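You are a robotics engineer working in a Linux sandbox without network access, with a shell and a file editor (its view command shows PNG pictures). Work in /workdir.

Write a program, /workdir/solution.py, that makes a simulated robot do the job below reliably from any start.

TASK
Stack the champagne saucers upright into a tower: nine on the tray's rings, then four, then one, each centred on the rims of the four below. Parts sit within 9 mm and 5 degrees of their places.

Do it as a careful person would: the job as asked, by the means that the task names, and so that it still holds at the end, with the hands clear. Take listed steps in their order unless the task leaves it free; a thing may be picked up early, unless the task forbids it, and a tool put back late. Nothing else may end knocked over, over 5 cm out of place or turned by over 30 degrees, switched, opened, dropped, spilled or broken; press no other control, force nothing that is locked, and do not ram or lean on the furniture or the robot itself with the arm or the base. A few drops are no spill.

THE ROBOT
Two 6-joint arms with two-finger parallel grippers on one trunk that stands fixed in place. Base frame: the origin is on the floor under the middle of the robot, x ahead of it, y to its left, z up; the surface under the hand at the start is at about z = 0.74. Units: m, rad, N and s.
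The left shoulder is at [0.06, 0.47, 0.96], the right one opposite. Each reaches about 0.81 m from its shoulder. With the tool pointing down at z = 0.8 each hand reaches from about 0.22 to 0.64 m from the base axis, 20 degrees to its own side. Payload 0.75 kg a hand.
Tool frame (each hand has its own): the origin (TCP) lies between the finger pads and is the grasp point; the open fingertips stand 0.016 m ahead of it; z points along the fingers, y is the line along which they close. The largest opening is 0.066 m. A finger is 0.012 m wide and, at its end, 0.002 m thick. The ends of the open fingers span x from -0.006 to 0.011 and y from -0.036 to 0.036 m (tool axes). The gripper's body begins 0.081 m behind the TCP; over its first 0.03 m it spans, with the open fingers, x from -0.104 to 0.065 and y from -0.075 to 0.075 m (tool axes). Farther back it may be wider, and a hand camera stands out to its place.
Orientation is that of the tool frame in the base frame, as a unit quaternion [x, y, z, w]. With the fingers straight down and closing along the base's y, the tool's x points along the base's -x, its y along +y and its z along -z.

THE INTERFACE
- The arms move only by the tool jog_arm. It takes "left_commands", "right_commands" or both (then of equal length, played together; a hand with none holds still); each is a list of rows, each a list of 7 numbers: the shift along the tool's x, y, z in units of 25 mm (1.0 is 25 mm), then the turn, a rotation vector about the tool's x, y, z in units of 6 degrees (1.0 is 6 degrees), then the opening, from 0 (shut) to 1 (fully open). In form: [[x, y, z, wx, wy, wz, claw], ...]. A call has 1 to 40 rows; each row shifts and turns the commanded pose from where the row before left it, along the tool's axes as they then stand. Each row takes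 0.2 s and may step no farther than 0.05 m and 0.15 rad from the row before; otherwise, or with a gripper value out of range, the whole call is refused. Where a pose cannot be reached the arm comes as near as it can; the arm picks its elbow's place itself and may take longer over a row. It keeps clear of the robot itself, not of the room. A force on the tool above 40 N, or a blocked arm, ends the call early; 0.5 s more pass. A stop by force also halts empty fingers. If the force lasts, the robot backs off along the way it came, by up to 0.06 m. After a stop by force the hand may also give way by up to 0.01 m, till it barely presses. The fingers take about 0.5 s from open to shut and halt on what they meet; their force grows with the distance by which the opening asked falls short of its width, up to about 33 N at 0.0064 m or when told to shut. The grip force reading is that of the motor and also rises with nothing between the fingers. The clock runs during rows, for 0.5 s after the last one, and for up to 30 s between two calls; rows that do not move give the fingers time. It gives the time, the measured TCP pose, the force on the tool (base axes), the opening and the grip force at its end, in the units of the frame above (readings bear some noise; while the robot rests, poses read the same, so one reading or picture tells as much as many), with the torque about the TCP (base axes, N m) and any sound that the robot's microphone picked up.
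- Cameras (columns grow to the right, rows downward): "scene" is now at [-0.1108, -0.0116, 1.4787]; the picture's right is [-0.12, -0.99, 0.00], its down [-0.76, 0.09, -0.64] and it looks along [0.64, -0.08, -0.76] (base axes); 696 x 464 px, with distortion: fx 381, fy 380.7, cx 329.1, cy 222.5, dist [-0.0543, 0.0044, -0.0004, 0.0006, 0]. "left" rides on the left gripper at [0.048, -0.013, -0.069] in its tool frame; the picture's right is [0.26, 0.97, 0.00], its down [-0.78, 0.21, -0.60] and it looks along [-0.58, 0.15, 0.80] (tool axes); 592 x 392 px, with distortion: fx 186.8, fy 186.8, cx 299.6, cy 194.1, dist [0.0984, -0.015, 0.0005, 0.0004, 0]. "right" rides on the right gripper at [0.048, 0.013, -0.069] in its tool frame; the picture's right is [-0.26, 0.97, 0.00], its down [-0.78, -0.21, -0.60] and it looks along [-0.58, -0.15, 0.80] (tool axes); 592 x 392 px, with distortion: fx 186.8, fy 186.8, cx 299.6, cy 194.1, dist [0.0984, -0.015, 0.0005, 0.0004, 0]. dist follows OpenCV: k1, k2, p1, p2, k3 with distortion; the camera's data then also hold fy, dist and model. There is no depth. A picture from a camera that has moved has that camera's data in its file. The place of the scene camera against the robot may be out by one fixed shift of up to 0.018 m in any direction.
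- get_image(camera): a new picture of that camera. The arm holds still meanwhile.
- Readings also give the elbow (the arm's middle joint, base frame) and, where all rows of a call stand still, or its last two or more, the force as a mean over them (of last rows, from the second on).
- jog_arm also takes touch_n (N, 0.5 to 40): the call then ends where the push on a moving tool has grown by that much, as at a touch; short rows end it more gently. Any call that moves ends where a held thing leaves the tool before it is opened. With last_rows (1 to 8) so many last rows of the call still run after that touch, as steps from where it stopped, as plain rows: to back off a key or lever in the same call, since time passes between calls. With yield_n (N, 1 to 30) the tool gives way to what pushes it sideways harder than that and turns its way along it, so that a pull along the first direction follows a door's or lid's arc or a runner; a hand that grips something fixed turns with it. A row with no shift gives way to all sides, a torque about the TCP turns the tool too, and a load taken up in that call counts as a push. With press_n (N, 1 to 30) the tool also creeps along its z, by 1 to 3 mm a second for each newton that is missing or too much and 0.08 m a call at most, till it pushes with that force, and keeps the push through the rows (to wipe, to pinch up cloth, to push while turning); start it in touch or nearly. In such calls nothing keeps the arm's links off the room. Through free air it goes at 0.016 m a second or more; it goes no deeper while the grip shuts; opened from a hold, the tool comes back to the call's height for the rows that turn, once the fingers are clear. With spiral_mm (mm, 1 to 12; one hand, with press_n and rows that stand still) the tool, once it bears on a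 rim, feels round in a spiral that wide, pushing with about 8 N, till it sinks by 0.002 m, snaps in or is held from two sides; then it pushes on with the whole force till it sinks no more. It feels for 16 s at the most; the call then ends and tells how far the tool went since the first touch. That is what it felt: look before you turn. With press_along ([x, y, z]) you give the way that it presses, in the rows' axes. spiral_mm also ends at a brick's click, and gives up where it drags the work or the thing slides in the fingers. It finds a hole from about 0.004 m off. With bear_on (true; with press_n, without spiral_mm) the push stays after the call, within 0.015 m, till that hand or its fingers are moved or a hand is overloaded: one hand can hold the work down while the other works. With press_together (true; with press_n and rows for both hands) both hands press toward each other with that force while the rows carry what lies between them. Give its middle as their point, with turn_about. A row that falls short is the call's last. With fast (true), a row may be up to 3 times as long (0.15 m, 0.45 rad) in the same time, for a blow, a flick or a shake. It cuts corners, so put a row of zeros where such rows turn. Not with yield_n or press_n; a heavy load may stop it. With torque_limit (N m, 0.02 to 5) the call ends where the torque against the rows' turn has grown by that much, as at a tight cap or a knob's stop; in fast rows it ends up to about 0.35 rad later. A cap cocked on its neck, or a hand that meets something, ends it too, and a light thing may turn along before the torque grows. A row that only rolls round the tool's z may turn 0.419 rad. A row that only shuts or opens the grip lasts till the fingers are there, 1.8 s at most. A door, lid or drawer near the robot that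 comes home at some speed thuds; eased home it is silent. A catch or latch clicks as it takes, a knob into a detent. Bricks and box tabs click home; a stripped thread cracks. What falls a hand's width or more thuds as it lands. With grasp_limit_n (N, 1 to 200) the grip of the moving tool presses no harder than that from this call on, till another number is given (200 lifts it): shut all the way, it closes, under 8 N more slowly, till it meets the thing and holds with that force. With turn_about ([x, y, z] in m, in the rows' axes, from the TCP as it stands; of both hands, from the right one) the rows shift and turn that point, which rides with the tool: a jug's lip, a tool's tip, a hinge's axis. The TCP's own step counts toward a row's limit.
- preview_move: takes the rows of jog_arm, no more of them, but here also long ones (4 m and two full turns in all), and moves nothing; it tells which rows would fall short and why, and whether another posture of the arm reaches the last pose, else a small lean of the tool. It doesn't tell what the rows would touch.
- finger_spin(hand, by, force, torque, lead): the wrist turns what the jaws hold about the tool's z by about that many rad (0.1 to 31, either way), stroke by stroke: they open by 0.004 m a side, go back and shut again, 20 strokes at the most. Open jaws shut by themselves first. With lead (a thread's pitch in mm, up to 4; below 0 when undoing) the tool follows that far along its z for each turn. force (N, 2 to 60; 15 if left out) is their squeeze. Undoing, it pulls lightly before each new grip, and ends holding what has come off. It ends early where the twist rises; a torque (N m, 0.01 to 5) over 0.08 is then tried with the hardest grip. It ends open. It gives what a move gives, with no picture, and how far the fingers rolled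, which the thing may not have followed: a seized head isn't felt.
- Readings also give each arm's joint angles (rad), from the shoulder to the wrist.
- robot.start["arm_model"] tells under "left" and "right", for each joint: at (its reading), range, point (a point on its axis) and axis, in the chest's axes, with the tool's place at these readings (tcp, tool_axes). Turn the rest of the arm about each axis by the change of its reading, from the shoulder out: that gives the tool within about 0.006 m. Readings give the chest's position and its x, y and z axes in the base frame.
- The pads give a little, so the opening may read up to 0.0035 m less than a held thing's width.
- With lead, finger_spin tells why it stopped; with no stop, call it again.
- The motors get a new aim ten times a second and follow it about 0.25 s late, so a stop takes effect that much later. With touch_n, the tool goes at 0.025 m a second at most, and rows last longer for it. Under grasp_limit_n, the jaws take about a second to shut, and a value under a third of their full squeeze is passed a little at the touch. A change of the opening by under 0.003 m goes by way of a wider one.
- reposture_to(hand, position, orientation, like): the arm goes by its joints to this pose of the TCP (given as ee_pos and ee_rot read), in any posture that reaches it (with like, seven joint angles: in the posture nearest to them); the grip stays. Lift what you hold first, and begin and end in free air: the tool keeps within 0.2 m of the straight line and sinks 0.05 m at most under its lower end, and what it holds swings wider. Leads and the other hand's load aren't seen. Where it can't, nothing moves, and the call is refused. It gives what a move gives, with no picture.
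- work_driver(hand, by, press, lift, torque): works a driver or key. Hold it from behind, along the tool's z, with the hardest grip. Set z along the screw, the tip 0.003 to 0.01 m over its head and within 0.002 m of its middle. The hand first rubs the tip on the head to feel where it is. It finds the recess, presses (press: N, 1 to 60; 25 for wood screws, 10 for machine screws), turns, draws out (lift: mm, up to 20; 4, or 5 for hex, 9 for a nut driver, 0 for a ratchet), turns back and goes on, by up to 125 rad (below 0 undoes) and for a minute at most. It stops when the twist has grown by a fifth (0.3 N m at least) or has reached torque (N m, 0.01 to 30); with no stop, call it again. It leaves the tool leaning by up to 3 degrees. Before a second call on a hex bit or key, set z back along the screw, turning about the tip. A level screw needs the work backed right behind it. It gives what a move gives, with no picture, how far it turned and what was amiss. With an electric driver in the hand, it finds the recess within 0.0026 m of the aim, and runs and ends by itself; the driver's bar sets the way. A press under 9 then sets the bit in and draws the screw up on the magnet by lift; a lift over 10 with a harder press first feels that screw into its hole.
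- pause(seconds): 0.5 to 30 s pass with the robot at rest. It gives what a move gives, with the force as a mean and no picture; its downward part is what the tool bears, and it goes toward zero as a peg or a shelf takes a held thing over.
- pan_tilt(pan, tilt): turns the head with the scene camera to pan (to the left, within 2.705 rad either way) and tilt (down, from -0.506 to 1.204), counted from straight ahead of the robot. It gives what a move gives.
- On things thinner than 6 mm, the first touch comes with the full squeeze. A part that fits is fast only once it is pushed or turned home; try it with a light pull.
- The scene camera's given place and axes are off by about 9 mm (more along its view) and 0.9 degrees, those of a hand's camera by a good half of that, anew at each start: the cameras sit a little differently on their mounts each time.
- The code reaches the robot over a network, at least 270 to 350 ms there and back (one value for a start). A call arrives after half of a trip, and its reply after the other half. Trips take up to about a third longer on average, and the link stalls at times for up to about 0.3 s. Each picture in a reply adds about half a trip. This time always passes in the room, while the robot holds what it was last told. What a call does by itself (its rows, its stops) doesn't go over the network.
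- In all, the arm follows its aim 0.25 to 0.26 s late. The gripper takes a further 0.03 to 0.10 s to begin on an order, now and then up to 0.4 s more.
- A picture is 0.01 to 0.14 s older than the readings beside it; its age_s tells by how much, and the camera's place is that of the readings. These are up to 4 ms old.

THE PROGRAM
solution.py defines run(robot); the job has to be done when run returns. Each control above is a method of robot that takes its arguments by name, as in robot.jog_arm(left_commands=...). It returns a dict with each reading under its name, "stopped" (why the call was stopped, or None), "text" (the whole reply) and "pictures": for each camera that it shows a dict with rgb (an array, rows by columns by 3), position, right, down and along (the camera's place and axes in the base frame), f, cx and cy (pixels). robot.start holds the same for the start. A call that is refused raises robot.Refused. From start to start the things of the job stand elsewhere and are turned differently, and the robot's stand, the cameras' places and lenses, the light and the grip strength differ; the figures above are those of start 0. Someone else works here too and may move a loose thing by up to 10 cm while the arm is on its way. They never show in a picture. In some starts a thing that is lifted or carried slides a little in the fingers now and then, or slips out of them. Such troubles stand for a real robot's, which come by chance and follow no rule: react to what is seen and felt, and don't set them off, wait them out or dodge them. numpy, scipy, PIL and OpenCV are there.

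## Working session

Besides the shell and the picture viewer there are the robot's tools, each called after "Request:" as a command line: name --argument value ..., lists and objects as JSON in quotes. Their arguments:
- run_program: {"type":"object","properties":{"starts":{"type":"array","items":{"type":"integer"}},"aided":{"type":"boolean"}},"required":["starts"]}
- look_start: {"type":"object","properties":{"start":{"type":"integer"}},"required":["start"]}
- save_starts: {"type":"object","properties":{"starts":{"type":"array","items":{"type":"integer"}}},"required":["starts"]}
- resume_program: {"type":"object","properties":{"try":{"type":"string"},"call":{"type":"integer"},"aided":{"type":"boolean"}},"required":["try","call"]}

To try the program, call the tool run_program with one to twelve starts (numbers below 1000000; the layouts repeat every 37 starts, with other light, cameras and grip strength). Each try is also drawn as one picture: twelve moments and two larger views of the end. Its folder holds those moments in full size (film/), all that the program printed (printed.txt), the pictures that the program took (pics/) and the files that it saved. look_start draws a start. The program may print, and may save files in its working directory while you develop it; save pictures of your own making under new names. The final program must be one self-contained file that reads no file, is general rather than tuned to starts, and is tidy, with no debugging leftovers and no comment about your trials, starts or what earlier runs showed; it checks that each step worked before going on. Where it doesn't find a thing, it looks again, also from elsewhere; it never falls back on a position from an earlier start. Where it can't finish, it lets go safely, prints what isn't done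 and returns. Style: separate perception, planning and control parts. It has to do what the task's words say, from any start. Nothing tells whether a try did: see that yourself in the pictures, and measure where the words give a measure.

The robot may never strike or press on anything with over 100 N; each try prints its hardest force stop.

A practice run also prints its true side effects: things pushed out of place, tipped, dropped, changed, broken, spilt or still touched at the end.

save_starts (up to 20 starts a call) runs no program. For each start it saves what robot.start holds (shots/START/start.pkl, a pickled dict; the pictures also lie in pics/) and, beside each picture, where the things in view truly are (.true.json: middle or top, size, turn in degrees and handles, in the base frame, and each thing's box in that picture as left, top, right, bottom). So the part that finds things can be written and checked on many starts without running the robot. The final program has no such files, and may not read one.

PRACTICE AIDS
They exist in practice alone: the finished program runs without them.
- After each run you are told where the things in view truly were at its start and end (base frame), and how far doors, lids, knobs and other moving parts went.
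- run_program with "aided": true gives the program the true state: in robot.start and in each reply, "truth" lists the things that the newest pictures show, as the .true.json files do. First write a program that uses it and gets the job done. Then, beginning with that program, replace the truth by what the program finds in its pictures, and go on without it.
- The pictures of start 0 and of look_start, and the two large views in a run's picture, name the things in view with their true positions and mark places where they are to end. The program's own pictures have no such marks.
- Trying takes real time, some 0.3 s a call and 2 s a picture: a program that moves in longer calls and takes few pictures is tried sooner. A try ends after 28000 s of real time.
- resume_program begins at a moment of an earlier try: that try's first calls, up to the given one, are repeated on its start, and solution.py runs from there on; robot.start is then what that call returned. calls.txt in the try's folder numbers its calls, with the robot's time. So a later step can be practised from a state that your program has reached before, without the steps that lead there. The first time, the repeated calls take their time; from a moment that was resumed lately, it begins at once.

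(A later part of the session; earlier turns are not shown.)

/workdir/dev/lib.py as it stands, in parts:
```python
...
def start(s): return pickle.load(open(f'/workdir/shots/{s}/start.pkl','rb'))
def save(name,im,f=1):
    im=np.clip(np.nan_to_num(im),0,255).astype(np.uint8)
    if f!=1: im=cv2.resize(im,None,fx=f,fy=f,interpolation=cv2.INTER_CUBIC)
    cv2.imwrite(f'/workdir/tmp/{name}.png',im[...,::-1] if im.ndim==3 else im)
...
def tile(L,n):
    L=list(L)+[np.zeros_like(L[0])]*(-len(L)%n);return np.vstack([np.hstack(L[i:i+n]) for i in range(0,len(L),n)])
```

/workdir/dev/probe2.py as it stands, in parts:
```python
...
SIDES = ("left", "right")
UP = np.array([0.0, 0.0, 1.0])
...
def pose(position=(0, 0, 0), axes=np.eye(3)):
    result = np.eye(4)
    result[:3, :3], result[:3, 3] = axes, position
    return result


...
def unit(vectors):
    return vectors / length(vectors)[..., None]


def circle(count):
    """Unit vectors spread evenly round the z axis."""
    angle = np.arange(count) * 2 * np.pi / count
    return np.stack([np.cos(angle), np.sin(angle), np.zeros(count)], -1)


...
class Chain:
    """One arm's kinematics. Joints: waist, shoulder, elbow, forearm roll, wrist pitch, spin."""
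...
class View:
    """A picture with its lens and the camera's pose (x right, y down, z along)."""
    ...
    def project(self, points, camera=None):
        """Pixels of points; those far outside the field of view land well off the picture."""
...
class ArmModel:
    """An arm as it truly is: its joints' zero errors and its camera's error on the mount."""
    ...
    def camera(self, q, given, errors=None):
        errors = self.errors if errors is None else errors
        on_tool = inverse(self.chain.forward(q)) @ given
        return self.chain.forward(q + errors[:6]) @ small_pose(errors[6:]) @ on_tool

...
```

```bash
cd /workdir; cat dev/probe.py; cat dev/lib.py; cat solution.py
```

```text
import pickle,time
np.set_printoptions(precision=4,suppress=True,linewidth=200)
def down(yaw): return rot_z(yaw)@np.diag([-1.,1,-1])
def grip_frame(hand,alpha,beta,depth,radius=.0385):
    # glass frame at the rim's centre; pinch on +x side
    n=np.array([np.cos(beta),0,-np.sin(beta)]);d=np.array([-np.sin(beta),0,-np.cos(beta)])
    y=hand*n;A=np.c_[np.cross(y,d),y,d]@rot_y(alpha)
    tip=np.array([radius,0,0])+d*depth
    return pose(tip+A[:,2]*0-A[:,2]*.008,A)
class P:
    def __init__(s,robot):
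        s.r=robot;s.last=robot.start;s.log=[];s.M={h:ArmModel(Chain(h,robot.start)) for h in SIDES};s.aim={};s.claw={h:1. for h in SIDES};s.park={}
        for h in SIDES:
            T=pose([.28,.42 if h=='left' else -.42,1.15],down(0));s.park[h]=s.aim[h]=s.M[h].chain.backward(T)
            s.last=robot.reposture_to(hand=h,position=T[:3,3].tolist(),orientation=Rotation.from_matrix(T[:3,:3]).as_quat().tolist())
    def q(s,h):
        C=s.M[h].chain;q=C.from_reading(s.last[h+'_joint angles']);p,J=jacobian(lambda q:C.forward(q)[:3,3],q)
        return q+np.linalg.solve(J.T@J*16+np.eye(6),J.T@(s.last[h+'_ee_pos']-p)*16)
    def go(s,h,q,claw=None,step=.04,n=None,wait=0,tag='',**kw):
        C=s.M[h].chain;q0=s.aim[h]
        if claw is not None:s.claw[h]=claw
        F=[C.forward(q0+(q-q0)*t) for t in np.linspace(0,1,13)];D=[inverse(a)@b for a,b in zip(F,F[1:])]
        n=n or int(max(1,np.ceil(12*max(length(d[:3,3]) for d in D)/step),np.ceil(12*max(length(rotation_vector(d[:3,:3])) for d in D)/.14)))
        F=[C.forward(q0+(q-q0)*t) for t in np.linspace(0,1,n+1)];D=[inverse(a)@b for a,b in zip(F,F[1:])]
        rows=[[*(d[:3,3]/.025).tolist(),*(np.degrees(rotation_vector(d[:3,:3]))/6).tolist(),s.claw[h]] for d in D]+[[0]*6+[s.claw[h]]]*wait
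        for i in range(0,len(rows),40):s.last=s.r.jog_arm(**{h+'_commands':rows[i:i+40]},**kw)
        s.aim[h]=q.copy();s.log.append(dict(k='go',tag=tag,h=h,aim=q.copy(),aim0=q0,q=s.q(h),n=n,reply=s.last))
        if s.last['stopped']:print('STOP',tag,s.last['stopped'])
    def pic(s,c,tag,**kw):
        d=s.r.get_image(camera=c);v=View(d['pictures'][c])
        s.log.append(dict(k='pic',tag=tag,h=c,pic=d['pictures'][c],q={h:s.q(h) for h in SIDES},reply=s.last,truth=d.get('truth'),**kw));return v
    def to(s,h,T,fix=0,**kw):
        q=s.M[h].joints_for(T);s.go(h,q+(s.aim[h]-s.q(h) if fix else 0),**kw)
    def calibrate(s):
        sv=s.pic('scene','scene');tray,_=match_rings(sv,(.45,0),.25,np.radians(np.arange(-45,45,3)),(.97,1,1.03));shots=[]
        for h in SIDES:
            M=s.M[h];C=[]
            for yaw in np.radians(np.arange(0,360,30)):
              for a in np.radians([-40,-20,0,20]):
                for b in np.radians([-25,0,25]):
                  for dist in(.24,.33):
                    A=down(yaw)@rot_y(a)@rot_x(b);T=pose(tray.frame[:3,3]-dist*A@unit(np.array([-.2,0,1]))-A@[.048,0,-.069],A)
                    q=M.joints_for(T)
                    if q is not None and T[2,3]>.91 and .25<T[0,3]<.55 and q[4]>.5 and abs(q[3])<1:C.append(q)
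            def info(q):
                given=M.chain.forward(q)@pose([.048,0,-.069])
                f=lambda e:carried(inverse(M.camera(q,given,e)),carried(tray.frame,RING_CENTRES[::2])).ravel()
                J=jacobian(f,np.zeros(12))[1]/.001;return J.T@J
            I=[info(q) for q in C];H=np.diag(M.SPREAD**-2.);S=[]
            for k in range(8):
                j=int(np.argmax([np.linalg.slogdet(H+i)[1] for i in I]));H=H+I.pop(j);S.append(C.pop(j))
            for q in sorted(S,key=lambda q:q[5]):
                s.go(h,q,wait=1);v=s.pic(h,'cal');m=register_on_rings(v,tray,[.03]*3+[.08]*3)
                if m is not None:shots.append((h,s.q(h),m))
            s.go(h,s.park[h])
        s.tray,r=calibrate(s.M,shots,tray);print(s.tray,np.round(r,2))
        s.log.append(dict(k='cal',errors={h:s.M[h].errors for h in SIDES},tray=(s.tray.x,s.tray.y,s.tray.yaw)))
def near(T,xy):
    T=[t for t in T if 'saucer' in t['name']]
    return min(T,key=lambda t:np.hypot(t['centre'][0]-xy[0],t['centre'][1]-xy[1]))
import glob,pickle,json,time,sys
for _f in sorted(glob.glob('/workdir/src/[0-9]*.py')): exec(compile(open(_f).read(),_f,'exec'))
np.set_printoptions(precision=4,suppress=True,linewidth=200)
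def truth(s):
    T={}
    for c in ['scene','left','right']:
        for t in json.load(open(f'/workdir/shots/{s%37}/pics/000_{c}.true.json'))['things']:
            T[(t['name'],tuple(t['centre']))]=t
    g=[t for t in T.values() if 'saucer' in t['name']]
    tr=[t for t in T.values() if 'tray' in t['name']][0]
    return np.array([t['centre'][:2] for t in g]),np.array(tr['centre'][:2]),np.radians(tr['yaw'])
def start(s): return pickle.load(open(f'/workdir/shots/{s}/start.pkl','rb'))
def save(name,im,f=1):
    im=np.clip(np.nan_to_num(im),0,255).astype(np.uint8)
    if f!=1: im=cv2.resize(im,None,fx=f,fy=f,interpolation=cv2.INTER_CUBIC)
    cv2.imwrite(f'/workdir/tmp/{name}.png',im[...,::-1] if im.ndim==3 else im)
def srgb(v,P):
    uv=v.project(P).astype(np.float32);return cv2.remap(v.rgb,uv[...,0],uv[...,1],cv2.INTER_CUBIC)
def tile(L,n):
    L=list(L)+[np.zeros_like(L[0])]*(-len(L)%n);return np.vstack([np.hstack(L[i:i+n]) for i in range(0,len(L),n)])
"""Stack fourteen champagne saucers into a tower of nine, four and one on the tray's rings."""
from dataclasses import dataclass, field

import cv2
import numpy as np
from scipy.ndimage import gaussian_filter1d, map_coordinates
from scipy.spatial.transform import Rotation

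# ======================================================================================
# Geometry: rigid motions, the arm's kinematics, the camera, the sizes of the things
# ======================================================================================

SIDES = ("left", "right")
UP = np.array([0.0, 0.0, 1.0])

TABLE_Z = 0.74
MAT_Z = 0.745
RING_PITCH = 0.0854
RING_RADIUS = 0.034
TRAY_HALF = 0.145

GLASS_HEIGHT = 0.100
RIM_RADIUS = 0.040
FOOT_RADIUS = 0.031


def rot_x(angle):
    c, s = np.cos(angle), np.sin(angle)
    return np.array([[1, 0, 0], [0, c, -s], [0, s, c]])


def rot_y(angle):
    c, s = np.cos(angle), np.sin(angle)
    return np.array([[c, 0, s], [0, 1, 0], [-s, 0, c]])


def rot_z(angle):
    c, s = np.cos(angle), np.sin(angle)
    return np.array([[c, -s, 0], [s, c, 0], [0, 0, 1]])


def rotation(vector):
    return cv2.Rodrigues(np.asarray(vector, float))[0]


def rotation_vector(matrix):
    return Rotation.from_matrix(matrix).as_rotvec()


def pose(position=(0, 0, 0), axes=np.eye(3)):
    result = np.eye(4)
    result[:3, :3], result[:3, 3] = axes, position
    return result


def small_pose(six):
    return pose(six[:3], rotation(six[3:]))


def inverse(frame):
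    return pose(-frame[:3, :3].T @ frame[:3, 3], frame[:3, :3].T)


def carried(frame, points):
    return points @ frame[:3, :3].T + frame[:3, 3]


def shifted(frame, shift):
    return pose(frame[:3, 3] + shift, frame[:3, :3])


def length(vectors):
    return np.linalg.norm(vectors, axis=-1)


def unit(vectors):
    return vectors / length(vectors)[..., None]


def circle(count):
    """Unit vectors spread evenly round the z axis."""
    angle = np.arange(count) * 2 * np.pi / count
    return np.stack([np.cos(angle), np.sin(angle), np.zeros(count)], -1)


def jacobian(function, at, step=1e-6):
    """The function's value and its derivatives, the latter along a new last axis."""
    value = function(at)
    return value, np.stack([(function(at + step * e) - value) / step for e in np.eye(len(at))], -1)


class Chain:
    """One arm's kinematics. Joints: waist, shoulder, elbow, forearm roll, wrist pitch, spin."""

    UPPER_ARM = np.array([0.05955, 0.0, 0.3])
    FOREARM = 0.3
    HAND = 0.1997
    TOOL_AXES = np.array([[0.0, 0, 1], [0, 1, 0], [-1, 0, 0]])
    REAL_JOINTS = [0, 1, 3, 4, 5, 6]

    def __init__(self, side, start):
        model = start["arm_model"][side]
        self.shoulder = np.add(start["chest position"], model["point"][1])
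        self.signs = np.array([-1, 1, 1, -1, 1, -1.0]) if side == "left" else np.ones(6)
        self.low, self.high = np.sort(np.array(model["range"])[self.REAL_JOINTS] * self.signs[:, None]).T

    def from_reading(self, angles):
        return np.array(angles)[self.REAL_JOINTS] * self.signs

    def elbow(self, q):
        return self.shoulder + rot_z(q[0]) @ rot_y(q[1]) @ self.UPPER_ARM

    def forward(self, q):
        forearm = rot_z(q[0]) @ rot_y(q[1] + q[2] - np.pi / 2)
        hand = forearm @ rot_x(q[3]) @ rot_y(q[4]) @ rot_x(q[5])
        return pose(self.elbow(q) + forearm[:, 0] * self.FOREARM + hand[:, 0] * self.HAND, hand @ self.TOOL_AXES)

    def backward(self, tool):
        """The joint angles for a tool pose with the elbow up, or None beyond reach. Limits are not checked."""
        wrist = tool[:3, 3] - tool[:3, 2] * self.HAND - self.shoulder
        upper, crook = length(self.UPPER_ARM), np.arctan2(self.UPPER_ARM[0], self.UPPER_ARM[2])
        cosine = (wrist @ wrist - upper ** 2 - self.FOREARM ** 2) / (2 * upper * self.FOREARM)
        if abs(cosine) > 1:
            return None
        bend = np.arccos(cosine)
        waist = np.arctan2(wrist[1], wrist[0])
        shoulder = (np.arctan2(length(wrist[:2]), wrist[2]) - crook
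                    - np.arctan2(self.FOREARM * np.sin(bend), upper + self.FOREARM * cosine))
        hand = (rot_z(waist) @ rot_y(shoulder + bend + crook - np.pi / 2)).T @ tool[:3, :3] @ self.TOOL_AXES.T
        return np.array([waist, shoulder, bend + crook, np.arctan2(hand[1, 0], -hand[2, 0]),
                         np.arccos(np.clip(hand[0, 0], -1, 1)), np.arctan2(hand[0, 1], hand[0, 2])])


class View:
    """A picture with its lens and the camera's pose (x right, y down, z along)."""

    def __init__(self, picture):
        self.rgb = np.asarray(picture["rgb"], np.float32)
        self.focal = np.array([picture["f"], picture.get("fy", picture["f"])])
        self.centre = np.array([picture["cx"], picture["cy"]])
        self.distortion = np.asarray(picture.get("dist", np.zeros(5)), float)
        axes = np.array([picture["right"], picture["down"], picture["along"]]).T
        self.given = pose(picture["position"], Rotation.from_matrix(axes).as_matrix())
        self.pose = self.given

    def project(self, points, camera=None):
        """Pixels of points; those far outside the field of view land well off the picture."""
        local = carried(inverse(self.pose if camera is None else camera), points)
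        depth = np.maximum(local[..., 2], 1e-4)
        x, y = local[..., 0] / depth, local[..., 1] / depth
        r2 = np.minimum(x * x + y * y, 4.0)
        k1, k2, p1, p2, k3 = self.distortion
        k = 1 + r2 * (k1 + r2 * (k2 + r2 * k3))
        bent = np.stack([x * k + 2 * p1 * x * y + p2 * (r2 + 2 * x * x),
                         y * k + 2 * p2 * x * y + p1 * (r2 + 2 * y * y)], -1)
        return np.where(((r2 < 4) & (local[..., 2] > 1e-3))[..., None], bent * self.focal + self.centre, -999.0)

    def normals(self, points, tangents):
        """Pixels of points on a curve, and the curve's unit normals in the picture."""
        pixels = self.project(points)
        along = self.project(points + 1e-4 * tangents) - pixels + 1e-9
        return pixels, unit(along[..., ::-1] * [1, -1])


def sample(image, pixels, outside=np.nan):
    return map_coordinates(image, [pixels[..., 1], pixels[..., 0]], order=1, cval=outside)


@dataclass
class Tray:
    x: float
    y: float
    yaw: float

    @property
    def frame(self):
        return pose([self.x, self.y, MAT_Z], rot_z(self.yaw))


# ======================================================================================
# Perception: the tray's rings, and the calibration of arms and cameras on them
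# ======================================================================================

RING_CENTRES = RING_PITCH * np.array([(i, j, 0.0) for i in (-1, 0, 1) for j in (-1, 0, 1)])
RING_POINTS = (RING_CENTRES[:, None] + RING_RADIUS * circle(30)).reshape(-1, 3)
RING_TANGENTS = np.tile(np.cross(UP, circle(30)), (9, 1))


def level_grid(centre, half, step, z):
    """Points of a level square; the first index runs along x."""
    offsets = np.arange(-half, half + step / 2, step)
    return np.stack(np.broadcast_arrays(centre[0] + offsets[:, None], centre[1] + offsets, z), -1)


def goldness(view):
    rgb = cv2.GaussianBlur(view.rgb, (0, 0), 0.7)
    return (rgb[..., 0] + rgb[..., 1]) / 2 - rgb[..., 2]


def match_rings(view, centre, reach, yaws, scales):
    """Search the ring pattern in a top view of the mat's plane. Gives the tray and the scale it appears at."""
    step, half = 0.002, 0.18
    grid = level_grid(centre, reach + half, step, MAT_Z)
    top = sample(goldness(view), view.project(grid), 0.0)
    lines = np.clip(top - cv2.morphologyEx(top, cv2.MORPH_OPEN, np.ones((5, 5))), 0, 30)
    lines = cv2.GaussianBlur(lines, (0, 0), 1.5)
    middle = int(round(half / step))
    best = (-np.inf,)
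    for yaw in yaws:
        for scale in scales:
            pattern = np.zeros((2 * middle + 1,) * 2, np.float32)
            for column, row in (scale * RING_CENTRES @ rot_z(yaw).T)[:, 1::-1] / step + middle:
                cv2.circle(pattern, (round(column * 16), round(row * 16)),
                           round(scale * RING_RADIUS / step * 16), 1.0, shift=4)
            scores = cv2.matchTemplate(lines, pattern - pattern.mean(), cv2.TM_CCORR) / pattern.sum()
            i, j = np.unravel_index(scores.argmax(), scores.shape)
            best = max(best, (scores[i, j], *grid[i + middle, j + middle, :2], yaw, scale))
    return Tray(*best[1:4]), best[4]


@dataclass
class RingMarks:
    """Where points of the rings (tray frame) were found in a view, each measured along a normal."""
    view: View
    points: np.ndarray
    pixels: np.ndarray
    normals: np.ndarray

    def misses(self, camera, tray_frame):
        seen = self.view.project(carried(tray_frame, self.points), camera)
        return ((seen - self.pixels) * self.normals).sum(-1)


def mark_rings(view, tray_frame, reach):
    """Find the gold lines within `reach` pixels of where they are expected."""
    pixels, normals = view.normals(carried(tray_frame, RING_POINTS), RING_TANGENTS @ tray_frame[:3, :3].T)
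    flank = 16
    offsets = np.arange(-4 * reach - flank, 4 * reach + flank + 1) / 4
    profiles = sample(goldness(view), pixels[:, None] + normals[:, None] * offsets[:, None])
    inside = np.isfinite(profiles).all(1)
    profiles = np.nan_to_num(profiles)
    before, on, after = profiles[:, :-2 * flank], profiles[:, flank:-flank], profiles[:, 2 * flank:]
    peak = gaussian_filter1d(on - (before + after) / 2, 3, axis=1).argmax(1)
    contrast = (on - np.maximum(before, after))[np.arange(len(peak)), peak]
    found = inside & (contrast > 8) & (peak > 0) & (peak < on.shape[1] - 1)
    pixels = pixels + normals * offsets[flank + peak, None]
    return RingMarks(view, RING_POINTS[found], pixels[found], normals[found])


def robust_fit(misses, start, mean, spread, scale, rounds=4):
    """Gauss-Newton with Cauchy weights on pixel misses and a Gaussian prior."""
    values, prior = np.array(start, float), np.diag(np.asarray(spread) ** -2.0)
    for _ in range(rounds):
        miss, slopes = jacobian(misses, values)
        step = np.zeros(len(values))
        for _ in range(3):
            weighted = slopes.T / (scale ** 2 + (miss + slopes @ step) ** 2)
            step = -np.linalg.solve(weighted @ slopes + prior, weighted @ miss + prior @ (values - mean))
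        values += step
    return values


def register_on_rings(view, tray, spread):
    """Correct a view's camera pose so that it shows the rings where the tray is. Gives the marks, or None."""
    seen, scale = match_rings(view, (tray.x, tray.y), 0.06, tray.yaw + np.radians(np.arange(-8, 9, 2)),
                              (0.94, 0.97, 1.0, 1.03, 1.06))
    pixels = view.project(carried(seen.frame, scale * RING_POINTS))
    inside = pixels[:, 0] > -999
    points, first, zero = carried(tray.frame, RING_POINTS[inside]), view.pose, np.zeros(6)
    change = robust_fit(lambda c: (view.project(points, first @ small_pose(c)) - pixels[inside]).ravel(),
                        zero, zero, spread, 20.0)
    for reach in (7, 5, 3, 2):
        view.pose = first @ small_pose(change)
        marks = mark_rings(view, tray.frame, reach)
        change = robust_fit(lambda c: marks.misses(first @ small_pose(c), tray.frame), change, zero, spread,
                            reach / 4, rounds=2)
    view.pose = first @ small_pose(change)
    return marks if (np.abs(marks.misses(view.pose, tray.frame)) < 0.8).sum() > 100 else None


class ArmModel:
    """An arm as it truly is: its joints' zero errors and its camera's error on the mount."""

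    SPREAD = np.array([0.02, 0.01, 0.01, 0.05, 0.04, 0.05] + [0.007] * 3 + [0.008] * 3)

    def __init__(self, chain):
        self.chain = chain
        self.errors = np.zeros(12)

    def tool(self, q):
        return self.chain.forward(q + self.errors[:6])

    def camera(self, q, given, errors=None):
        errors = self.errors if errors is None else errors
        on_tool = inverse(self.chain.forward(q)) @ given
        return self.chain.forward(q + errors[:6]) @ small_pose(errors[6:]) @ on_tool

    def joints_for(self, tool):
        """Motor angles that bring the true tool to this pose in a sound posture, or None."""
        q = self.chain.backward(tool)
        if q is None:
            return None
        q = q - self.errors[:6]
        sound = (np.all(q > self.chain.low + 0.06) and np.all(q < self.chain.high - 0.06)
                 and q[2] > 0.42 and q[4] > 0.3 and abs(q[3]) < 1.5)
        return q if sound else None


def calibrate(models, shots, tray):
    """Fit both arms' errors and the tray's place to shots of (side, joint angles, ring marks)."""
    part = {"left": slice(0, 12), "right": slice(12, 24)}

    def shot_misses(values):
        frame = Tray(*values[24:]).frame
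        return [marks.misses(models[side].camera(q, marks.view.given, values[part[side]]), frame)
                for side, q, marks in shots]

    values = mean = np.r_[np.zeros(24), tray.x, tray.y, tray.yaw]
    spread = np.r_[ArmModel.SPREAD, ArmModel.SPREAD, 0.03, 0.03, 0.05]
    for scale in (30.0, 4.0, 1.0):
        values = robust_fit(lambda v: np.concatenate(shot_misses(v)), values, mean, spread, scale, rounds=3)
    for side in SIDES:
        models[side].errors = values[part[side]]
    return Tray(*values[24:]), [np.median(np.abs(miss)) for miss in shot_misses(values)]

import pickle,time
np.set_printoptions(precision=4,suppress=True,linewidth=200)
def down(yaw): return rot_z(yaw)@np.diag([-1.,1,-1])
def grip_frame(hand,alpha,beta,depth,radius=.0385):
    # glass frame at the rim's centre; pinch on +x side
    n=np.array([np.cos(beta),0,-np.sin(beta)]);d=np.array([-np.sin(beta),0,-np.cos(beta)])
    y=hand*n;A=np.c_[np.cross(y,d),y,d]@rot_y(-alpha)
    tip=np.array([radius,0,0])+d*depth
    return pose(tip+A[:,2]*0-A[:,2]*.008,A)
class P:
    def __init__(s,robot):
        s.r=robot;s.last=robot.start;s.log=[];s.M={h:ArmModel(Chain(h,robot.start)) for h in SIDES};s.aim={};s.claw={h:1. for h in SIDES};s.park={}
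        for h in SIDES:
            T=pose([.28,.42 if h=='left' else -.42,1.15],down(0));s.park[h]=s.aim[h]=s.M[h].chain.backward(T)
            s.last=robot.reposture_to(hand=h,position=T[:3,3].tolist(),orientation=Rotation.from_matrix(T[:3,:3]).as_quat().tolist())
    def q(s,h):
        C=s.M[h].chain;q=C.from_reading(s.last[h+'_joint angles']);p,J=jacobian(lambda q:C.forward(q)[:3,3],q)
        return q+np.linalg.solve(J.T@J*16+np.eye(6),J.T@(s.last[h+'_ee_pos']-p)*16)
    def go(s,h,q,claw=None,step=.04,n=None,wait=0,tag='',**kw):
        C=s.M[h].chain;q0=s.aim[h]
        if claw is not None:s.claw[h]=claw
        F=[C.forward(q0+(q-q0)*t) for t in np.linspace(0,1,13)];D=[inverse(a)@b for a,b in zip(F,F[1:])]
        n=n or int(max(1,np.ceil(12*max(length(d[:3,3]) for d in D)/step),np.ceil(12*max(length(rotation_vector(d[:3,:3])) for d in D)/.14)))
        F=[C.forward(q0+(q-q0)*t) for t in np.linspace(0,1,n+1)];D=[inverse(a)@b for a,b in zip(F,F[1:])]
        rows=[[*(d[:3,3]/.025).tolist(),*(np.degrees(rotation_vector(d[:3,:3]))/6).tolist(),s.claw[h]] for d in D]+[[0]*6+[s.claw[h]]]*wait
        for i in range(0,len(rows),40):s.last=s.r.jog_arm(**{h+'_commands':rows[i:i+40]},**kw)
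        s.aim[h]=q.copy();s.log.append(dict(k='go',tag=tag,h=h,aim=q.copy(),aim0=q0,q=s.q(h),n=n,reply=s.last))
        if s.last['stopped']:print('STOP',tag,s.last['stopped'])
    def pic(s,c,tag,**kw):
        d=s.r.get_image(camera=c);v=View(d['pictures'][c])
        s.log.append(dict(k='pic',tag=tag,h=c,pic=d['pictures'][c],q={h:s.q(h) for h in SIDES},reply=s.last,truth=d.get('truth'),**kw));return v
    def to(s,h,T,fix=0,**kw):
        q=s.M[h].joints_for(T);s.go(h,q+(s.aim[h]-s.q(h) if fix else 0),**kw)
    def calibrate(s):
        sv=s.pic('scene','scene');tray,_=match_rings(sv,(.45,0),.25,np.radians(np.arange(-45,45,3)),(.97,1,1.03));shots=[]
        for h in SIDES:
            M=s.M[h];C=[]
            for yaw in np.radians(np.arange(0,360,30)):
              for a in np.radians([-40,-20,0,20]):
                for b in np.radians([-25,0,25]):
                  for dist in(.24,.33):
                    A=down(yaw)@rot_y(a)@rot_x(b);T=pose(tray.frame[:3,3]-dist*A@unit(np.array([-.2,0,1]))-A@[.048,0,-.069],A)
                    q=M.joints_for(T)
                    if q is not None and T[2,3]>.91 and .25<T[0,3]<.55 and q[4]>.5 and abs(q[3])<1:C.append(q)
            def info(q):
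                given=M.chain.forward(q)@pose([.048,0,-.069])
                f=lambda e:carried(inverse(M.camera(q,given,e)),carried(tray.frame,RING_CENTRES[::2])).ravel()
                J=jacobian(f,np.zeros(12))[1]/.001;return J.T@J
            I=[info(q) for q in C];H=np.diag(M.SPREAD**-2.);S=[]
            for k in range(8):
                j=int(np.argmax([np.linalg.slogdet(H+i)[1] for i in I]));H=H+I.pop(j);S.append(C.pop(j))
            for q in sorted(S,key=lambda q:q[5]):
                s.go(h,q,wait=1);v=s.pic(h,'cal');m=register_on_rings(v,tray,[.03]*3+[.08]*3)
                if m is not None:shots.append((h,s.q(h),m))
            s.go(h,s.park[h])
        s.tray,r=calibrate(s.M,shots,tray);print(s.tray,np.round(r,2))
        s.log.append(dict(k='cal',errors={h:s.M[h].errors for h in SIDES},tray=(s.tray.x,s.tray.y,s.tray.yaw)))
def near(T,xy):
    T=[t for t in T if 'saucer' in t['name']]
    return min(T,key=lambda t:np.hypot(t['centre'][0]-xy[0],t['centre'][1]-xy[1]))
def run(robot):
    t0=time.time();st=pickle.load(open('/workdir/shots/0/start.pkl','rb'));print(robot.start.keys())
    g=P.__new__(P);g.r=robot;g.last=robot.start;g.log=[];g.M={h:ArmModel(Chain(h,st)) for h in SIDES};g.claw={h:1. for h in SIDES}
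    cal=pickle.load(open('/workdir/runs/007_start0/log.pkl','rb'))[-1];g.log.append(cal)
    for h in SIDES:g.M[h].errors=cal['errors'][h]
    g.park={h:g.M[h].chain.backward(pose([.28,.42 if h=='left' else -.42,1.15],down(0))) for h in SIDES};g.aim=dict(g.park)
    try:
        h='right';g.aim[h]=pickle.load(open('/workdir/runs/008_start0/log.pkl','rb'))[-1]['aim'];g.claw[h]=.4
        glasses=[(.318,-.273),(.471,-.268),(.473,-.386)]
        tests=[(0,1,0,12,.008,200),(0,1,0,12,.003,200),(0,1,0,12,.013,200),(0,-1,0,6,.008,200),(0,1,0,18,.008,200),(0,1,0,12,.008,12),(1,1,-30,10,.008,200),(1,-1,-50,8,.007,200),(1,1,20,10,.008,200)]
        for gi,hand,al,be,dep,force in tests:
            c=np.r_[glasses[gi],.84];G=grip_frame(hand,np.radians(al),np.radians(be),dep);best=None
            for yaw in np.radians(np.arange(0,360,10)):
                T=pose(c,rot_z(yaw))@G;q=g.M[h].joints_for(T)
                if q is None or g.M[h].joints_for(shifted(T,[0,0,.1])) is None:continue
                cost=abs(q[3])+.3*abs(abs(q[5])-(1.6 if al==0 else 2.6 if al<0 else 0))-q[2]*.5+(abs(yaw-3.8) if al==0 else 0)
                if best is None or cost<best[0]:best=(cost,yaw,T)
            if best is None:print('no ik',al);continue
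            T=best[2];info=dict(test=(hand,al,be,dep,force),T=T,centre=c)
            g.to(h,shifted(T,[0,0,.1]),claw=.4);g.pic(h,'above',**info)
            g.to(h,shifted(T,[0,0,.04]),step=.02);g.pic(h,'near',**info)
            g.to(h,shifted(T,[0,0,.012]),fix=1,step=.01);g.to(h,T,fix=1,step=.004)
            e=(g.M[h].tool(g.q(h))[:3,3]-T[:3,3])*1e3;g.pic(h,'down',**info)
            g.go(h,g.aim[h],claw=0.,wait=4,grasp_limit_n=force);t1=near(g.last['truth'],c);g.pic(h,'shut',**info);a0=g.aim[h]
            g.to(h,shifted(T,[0,0,.07]),step=.015);g.pic(h,'lift',**info);t2=near(g.log[-1]['truth'],c);T2=g.M[h].tool(g.q(h))
            rel=carried(T@inverse(T2),np.array(t2['centre']))-(c-[0,0,.05])
            print(info['test'],'e',e.round(1),'shut',np.round((np.array(t1['centre'])-c+[0,0,.05])*1e3),t1['tilt'],'lift tilt',t2['tilt'],'rel(rad,tan,z)',(rot_z(best[1]).T@rel*1e3).round(1),'w',g.last[h+'_width'],g.last[h+'_grasp_force'],'yaw',t1['yaw'],t2['yaw'],round(np.degrees(best[1])))
            g.to(h,shifted(T,[0,0,.025]),step=.02);g.to(h,shifted(T,[0,0,.002]),fix=1,step=.006)
            g.go(h,g.aim[h],claw=.3,wait=2);g.to(h,shifted(T,[0,0,.1]),step=.02);t3=near(g.last['truth'],c);glasses[gi]=t3['centre'][:2]
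    finally:
        pickle.dump(g.log,open('log.pkl','wb'));print('real',time.time()-t0)
```

```bash
cd /workdir; cat runs/010_start0/printed.txt | head -40; ls runs/010_start0 runs/010_start0/pics | head -80; cat shots/0/pics/000_scene.true.json | head -60
```

```text
dict_keys(['stopped', 'text', 'time_s', 'left_ee_pos', 'left_ee_rot', 'left_contact_force', 'left_moment', 'left_width', 'left_grasp_force', 'left_joint angles', 'left_elbow', 'right_ee_pos', 'right_ee_rot', 'right_contact_force', 'right_moment', 'right_width', 'right_grasp_force', 'right_joint angles', 'right_elbow', "right joints allow a turn about the tool's z of", 'chest position', 'chest axes', 'head pan, tilt', 'truth', 'pictures', 'arm_model'])
(1, 0, 12, 0.008, 200) e [-0.3 -1.1 -1.2] shut [7. 0. 4.] 6 lift tilt 4 rel(rad,tan,z) [-6.3  4.3  5.8] w 0.0041 33.2 yaw -99.0 -98.0 220
(1, 0, 12, 0.003, 200) e [ 0.5 -0.6 -0.3] shut [7. 3. 4.] 7 lift tilt 3 rel(rad,tan,z) [ 40.8   7.  -57.7] w 0.0 26.1 yaw -103.0 -101.0 220
STOP  stopped in row 1 (right hand): the held thing left the tool; the commanded pose is now the measured one
(1, 0, 12, 0.013, 200) e [-4.7 -5.8 -2.4] shut [ 2. -6.  0.] 0 lift tilt 6 rel(rad,tan,z) [-2.   4.4 -0.4] w 0.0048 33.0 yaw -107.0 -107.0 220
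(-1, 0, 6, 0.008, 200) e [-4.4 -3.4 -2.6] shut [-2.  1.  0.] 0 lift tilt 6 rel(rad,tan,z) [-0.  -1.2  0.6] w 0.0032 32.7 yaw -102.0 -102.0 220
(1, 0, 18, 0.008, 200) e [-2.3 -9.3 -1.4] shut [ 8. -5.  6.] 12 lift tilt 11 rel(rad,tan,z) [-12.4   3.3  10.2] w 0.0037 33.5 yaw -121.0 -120.0 220
(1, 0, 12, 0.008, 12) e [-6.7 -5.5 -2.4] shut [ 2. -5.  1.] 3 lift tilt 3 rel(rad,tan,z) [-4.9  4.3  5. ] w 0.0034 12.7 yaw -127.0 -127.0 220
(1, -30, 10, 0.008, 200) e [-0.9 -7.5 -1.3] shut [ 2. -4.  2.] 5 lift tilt 7 rel(rad,tan,z) [-1.9  4.3  6. ] w 0.0043 33.5 yaw -101.0 -99.0 300
(-1, -50, 8, 0.007, 200) e [-5.7 -0.4  3.7] shut [ 1. -1.  0.] 1 lift tilt 3 rel(rad,tan,z) [-5.7  3.4 -0.4] w 0.0043 32.7 yaw -101.0 -99.0 230
(1, 20, 10, 0.008, 200) e [-7.6 -2.8 -5.5] shut [-4. -1.  1.] 1 lift tilt 2 rel(rad,tan,z) [-1.2 -2.2  5.2] w 0.0049 32.8 yaw -106.0 -108.0 140
real 377.25793409347534
runs/010_start0:
calls.txt
film
film.png
log.pkl
pics
printed.txt
solution.py

runs/010_start0/pics:
115_right.json
115_right.png
117_right.json
117_right.png
121_right.json
121_right.png
123_right.json
123_right.png
125_right.json
125_right.png
132_right.json
132_right.png
134_right.json
134_right.png
138_right.json
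138_right.png
140_right.json
140_right.png
142_right.json
142_right.png
149_right.json
149_right.png
151_right.json
151_right.png
155_right.json
155_right.png
157_right.json
157_right.png
159_right.json
159_right.png
166_right.json
166_right.png
168_right.json
168_right.png
172_right.json
172_right.png
174_right.json
174_right.png
176_right.json
176_right.png
183_right.json
183_right.png
185_right.json
185_right.png
189_right.json
189_right.png
191_right.json
191_right.png
193_right.json
193_right.png
200_right.json
200_right.png
202_right.json
202_right.png
205_right.json
205_right.png
207_right.json
207_right.png
210_right.json
210_right.png
217_right.json
217_right.png
219_right.json
219_right.png
222_right.json
222_right.png
224_right.json
224_right.png
226_right.json
226_right.png
{"time_s": 0.0, "things": [{"name": "tower tray", "centre": [0.421, -0.043, 0.747], "size": [0.29, 0.29, 0.014], "yaw": -91.0, "tilt": 0, "foot_top_z": [0.74, 0.754], "box": [248, 200, 385, 312]}, {"name": "champagne saucer", "centre": [0.328, 0.165, 0.79], "size": [0.082, 0.08, 0.1], "yaw": -87.0, "tilt": 0, "foot_top_z": [0.74, 0.84], "box": [189, 254, 236, 308]}, {"name": "champagne saucer", "centre": [0.451, 0.186, 0.79], "size": [0.082, 0.08, 0.1], "yaw": -80.0, "tilt": 0, "foot_top_z": [0.74, 0.84], "box": [187, 211, 229, 257]}, {"name": "champagne saucer", "centre": [0.579, 0.185, 0.79], "size": [0.082, 0.08, 0.1], "yaw": -113.0, "tilt": 0, "foot_top_z": [0.74, 0.84], "box": [194, 187, 231, 219]}, {"name": "champagne saucer", "centre": [0.638, 0.008, 0.79], "size": [0.082, 0.08, 0.1], "yaw": 102.0, "tilt": 0, "foot_top_z": [0.74, 0.84], "box": [266, 152, 299, 198]}, {"name": "champagne saucer", "centre": [0.371, 0.307, 0.79], "size": [0.082, 0.08, 0.1], "yaw": -60.0, "tilt": 0, "foot_top_z":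 [0.74, 0.84], "box": [122, 244, 174, 298]}, {"name": "champagne saucer", "centre": [0.487, 0.305, 0.79], "size": [0.082, 0.08, 0.1], "yaw": -98.0, "tilt": 0, "foot_top_z": [0.74, 0.84], "box": [134, 204, 180, 255]}, {"name": "champagne saucer", "centre": [0.61, 0.309, 0.79], "size": [0.082, 0.08, 0.1], "yaw": 85.0, "tilt": 0, "foot_top_z": [0.74, 0.84], "box": [143, 169, 174, 216]}, {"name": "champagne saucer", "centre": [0.318, -0.273, 0.79], "size": [0.082, 0.08, 0.1], "yaw": -87.0, "tilt": 0, "foot_top_z": [0.74, 0.84], "box": [404, 237, 448, 290]}, {"name": "champagne saucer", "centre": [0.471, -0.268, 0.79], "size": [0.082, 0.08, 0.1], "yaw": -101.0, "tilt": 0, "foot_top_z": [0.74, 0.84], "box": [387, 187, 424, 236]}, {"name": "champagne saucer", "centre": [0.636, -0.264, 0.79], "size": [0.082, 0.08, 0.1], "yaw": -98.0, "tilt": 0, "foot_top_z": [0.74, 0.84], "box": [373, 145, 404, 190]}, {"name": "champagne saucer", "centre": [0.671, -0.119, 0.79], "size": [0.082, 0.08, 0.1], "yaw": 131.0, "tilt": 0, "foot_top_z": [0.74, 0.84], "box": [315, 140, 346, 185]}, {"name": "champagne saucer", "centre": [0.318, -0.395, 0.79], "size": [0.082, 0.08, 0.1], "yaw": -86.0, "tilt": 0, "foot_top_z": [0.74, 0.84], "box": [456, 231, 504, 284]}, {"name": "champagne saucer", "centre": [0.473, -0.386, 0.79], "size": [0.082, 0.08, 0.1], "yaw": -94.0, "tilt": 0, "foot_top_z": [0.74, 0.84], "box": [432, 182, 473, 232]}, {"name": "champagne saucer", "centre": [0.684, -0.397, 0.79], "size": [0.082, 0.08, 0.1], "yaw": -92.0, "tilt": 0, "foot_top_z": [0.74, 0.84], "box": [415, 136, 446, 174]}, {"name": "light switch rocker", "centre": [0.734, -0.35, 1.193], "handles": [[0.734, -0.35, 1.173]], "moves": "turns", "axis": [0.0, -1.0, 0.0], "pivot": [0.735, -0.35, 1.193], "now": 7.0, "shut_open":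 [-7.0, 7.0], "box": [423, -26, 450, 5]}]}
```

View /workdir/start0/pics/000_scene.png

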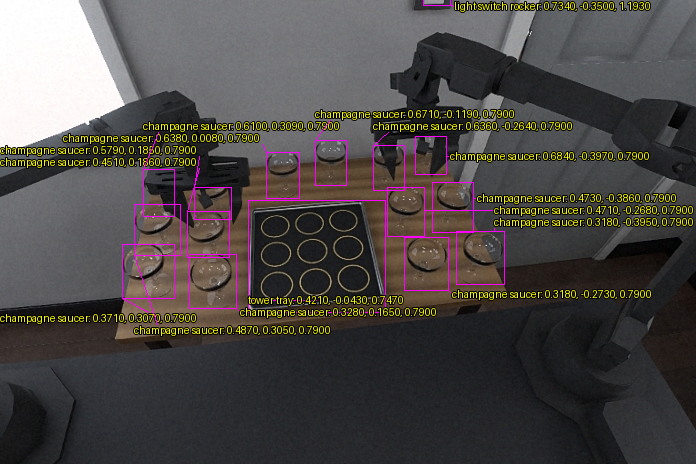

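```bash
cd /workdir; cat > dev/b1.py <<'E'
from lib import *
L=pickle.load(open('/workdir/runs/010_start0/log.pkl','rb'))
P=[e for e in L if e['k']=='pic' and e['tag']=='lift']
print([e['test'] for e in P])
save('a',tile([np.asarray(P[i]['pic']['rgb']) for i in (2,3,6,7)],2),1.4)
E
cd dev; python b1.py
```

```text
[(1, 0, 12, 0.008, 200), (1, 0, 12, 0.003, 200), (1, 0, 12, 0.013, 200), (-1, 0, 6, 0.008, 200), (1, 0, 18, 0.008, 200), (1, 0, 12, 0.008, 12), (1, -30, 10, 0.008, 200), (-1, -50, 8, 0.007, 200), (1, 20, 10, 0.008, 200)]
```

View /workdir/tmp/a.png

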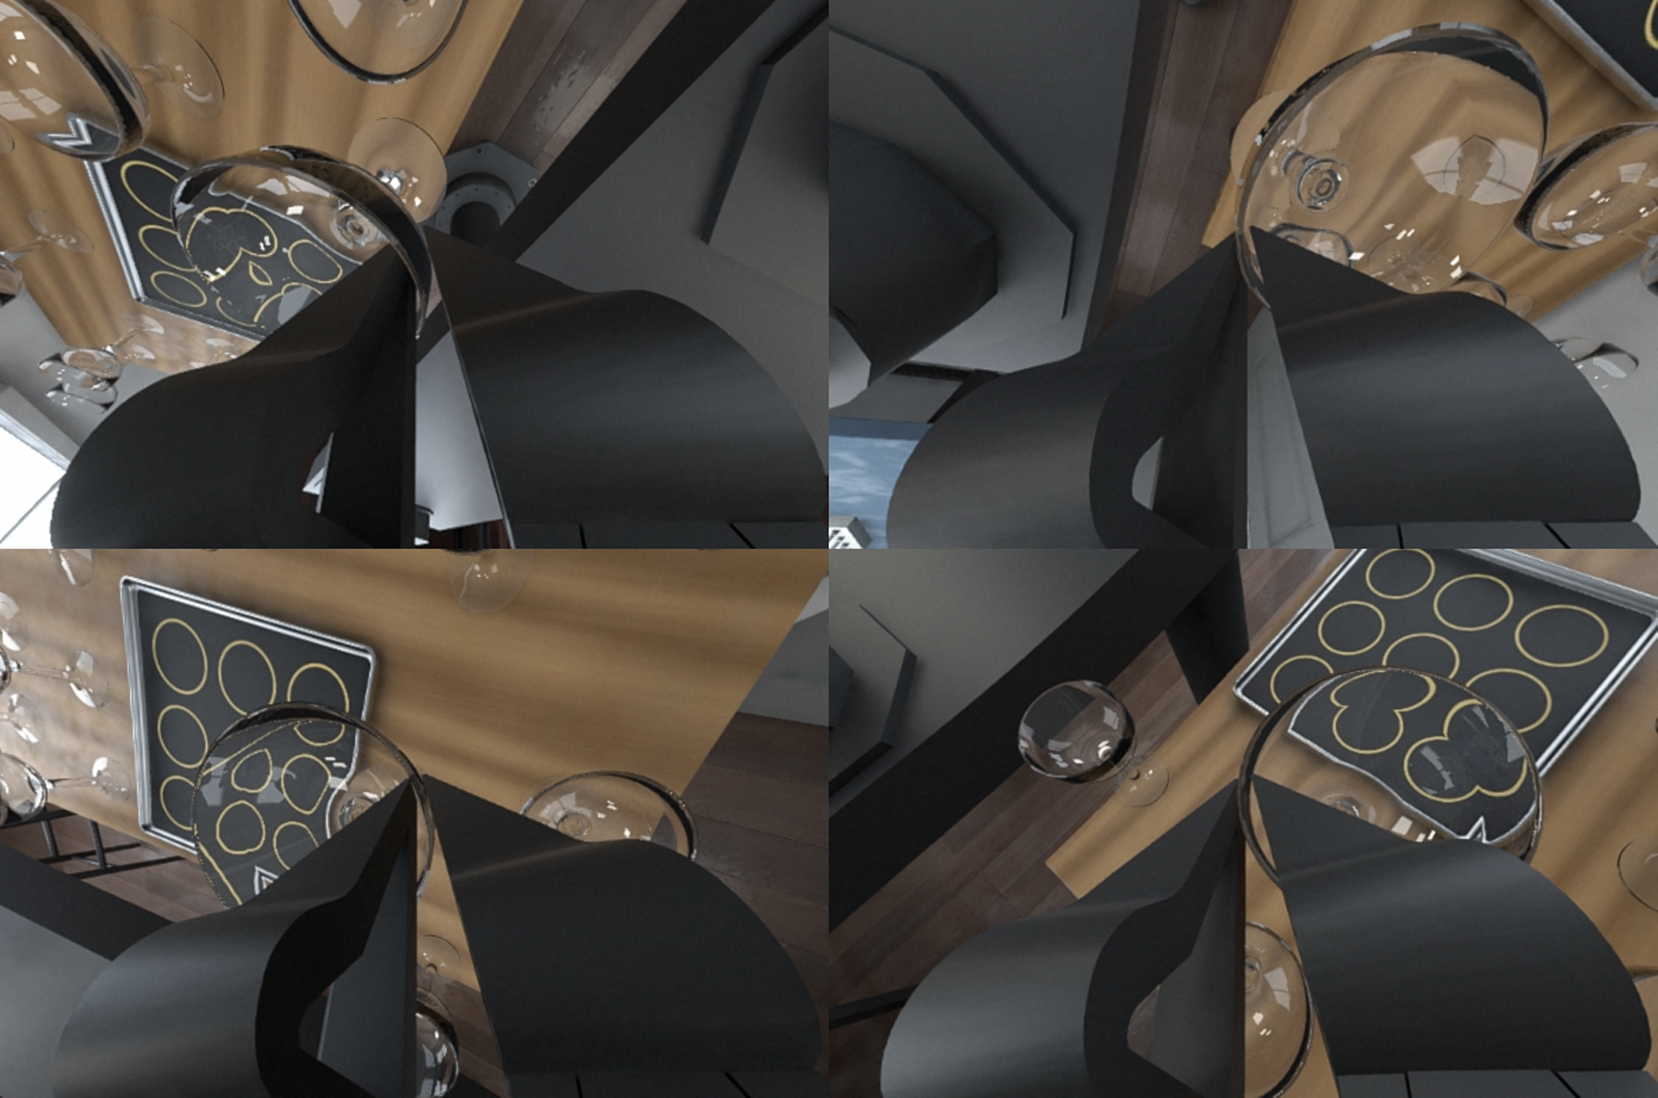

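```bash
cd /workdir; cat > dev/b1.py <<'E'
from lib import *
L=pickle.load(open('/workdir/runs/010_start0/log.pkl','rb'))
P=[e for e in L if e['k']=='pic' and e['test'][1]==20]
print([e['tag'] for e in P])
save('a',tile([np.asarray(P[i]['pic']['rgb'])[:260,60:532] for i in (0,1,2,4)],2),1.8)
E
cd dev; python b1.py
```

```text
['above', 'near', 'down', 'shut', 'lift']
```

View /workdir/tmp/a.png

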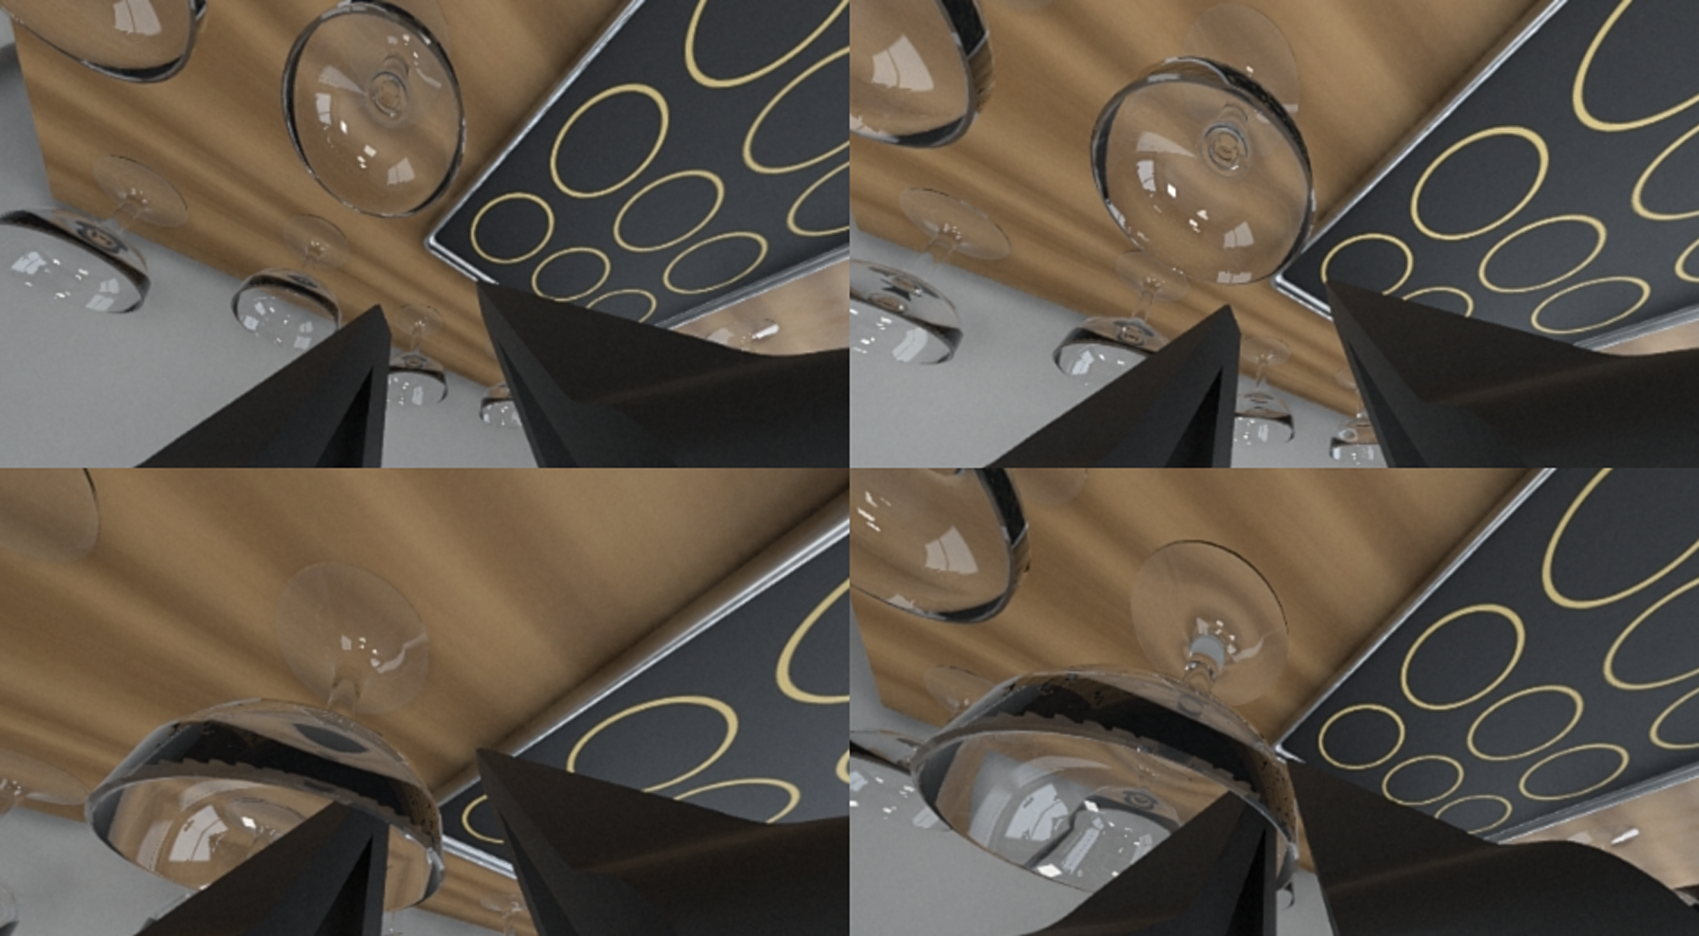

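```bash
cd /workdir; cat > dev/b2.py <<'E'
from lib import *
L=pickle.load(open('/workdir/runs/010_start0/log.pkl','rb'))
st=start(0);M={h:ArmModel(Chain(h,st)) for h in SIDES}
for h in SIDES:M[h].errors=L[0]['errors'][h]
def near(T,xy):
    T=[t for t in T if 'saucer' in t['name']]
    return min(T,key=lambda t:np.hypot(t['centre'][0]-xy[0],t['centre'][1]-xy[1]))
def vw(e):
    v=View(e['pic']);v.pose=M[e['h']].camera(e['q'][e['h']],v.given);return v
if __name__=='__main__':
  P=[e for e in L if e['k']=='pic' and e['test'][1]==20]
  out=[]
  for e in P[1:3]:
    v=vw(e);c=np.array(near(e['truth'],e['centre'])['centre']);print(c)
    # side-on rectification: plane through the axis, facing the camera
    d=v.pose[:3,3]-c;d[2]=0;d=unit(d);t=np.cross(UP,d)
    f=4;im=cv2.resize(v.rgb[:260,60:360],None,fx=f,fy=f,interpolation=cv2.INTER_CUBIC)
    for r,z in[(.04,.05),(.031,-.05),(.0055,-.03),(.0055,0)]:
        for p in v.project(c+r*circle(60)+[0,0,z]): cv2.circle(im,tuple(int(x) for x in((p-[60,0]+.5)*f-.5)),1,(0,255,0),-1)
    out.append(im[:,100:1000]*1.4)
  save('a',np.hstack(out))
E
cd dev; python b2.py
```

```text
[ 0.465 -0.273  0.79 ]
[ 0.465 -0.273  0.79 ]
```

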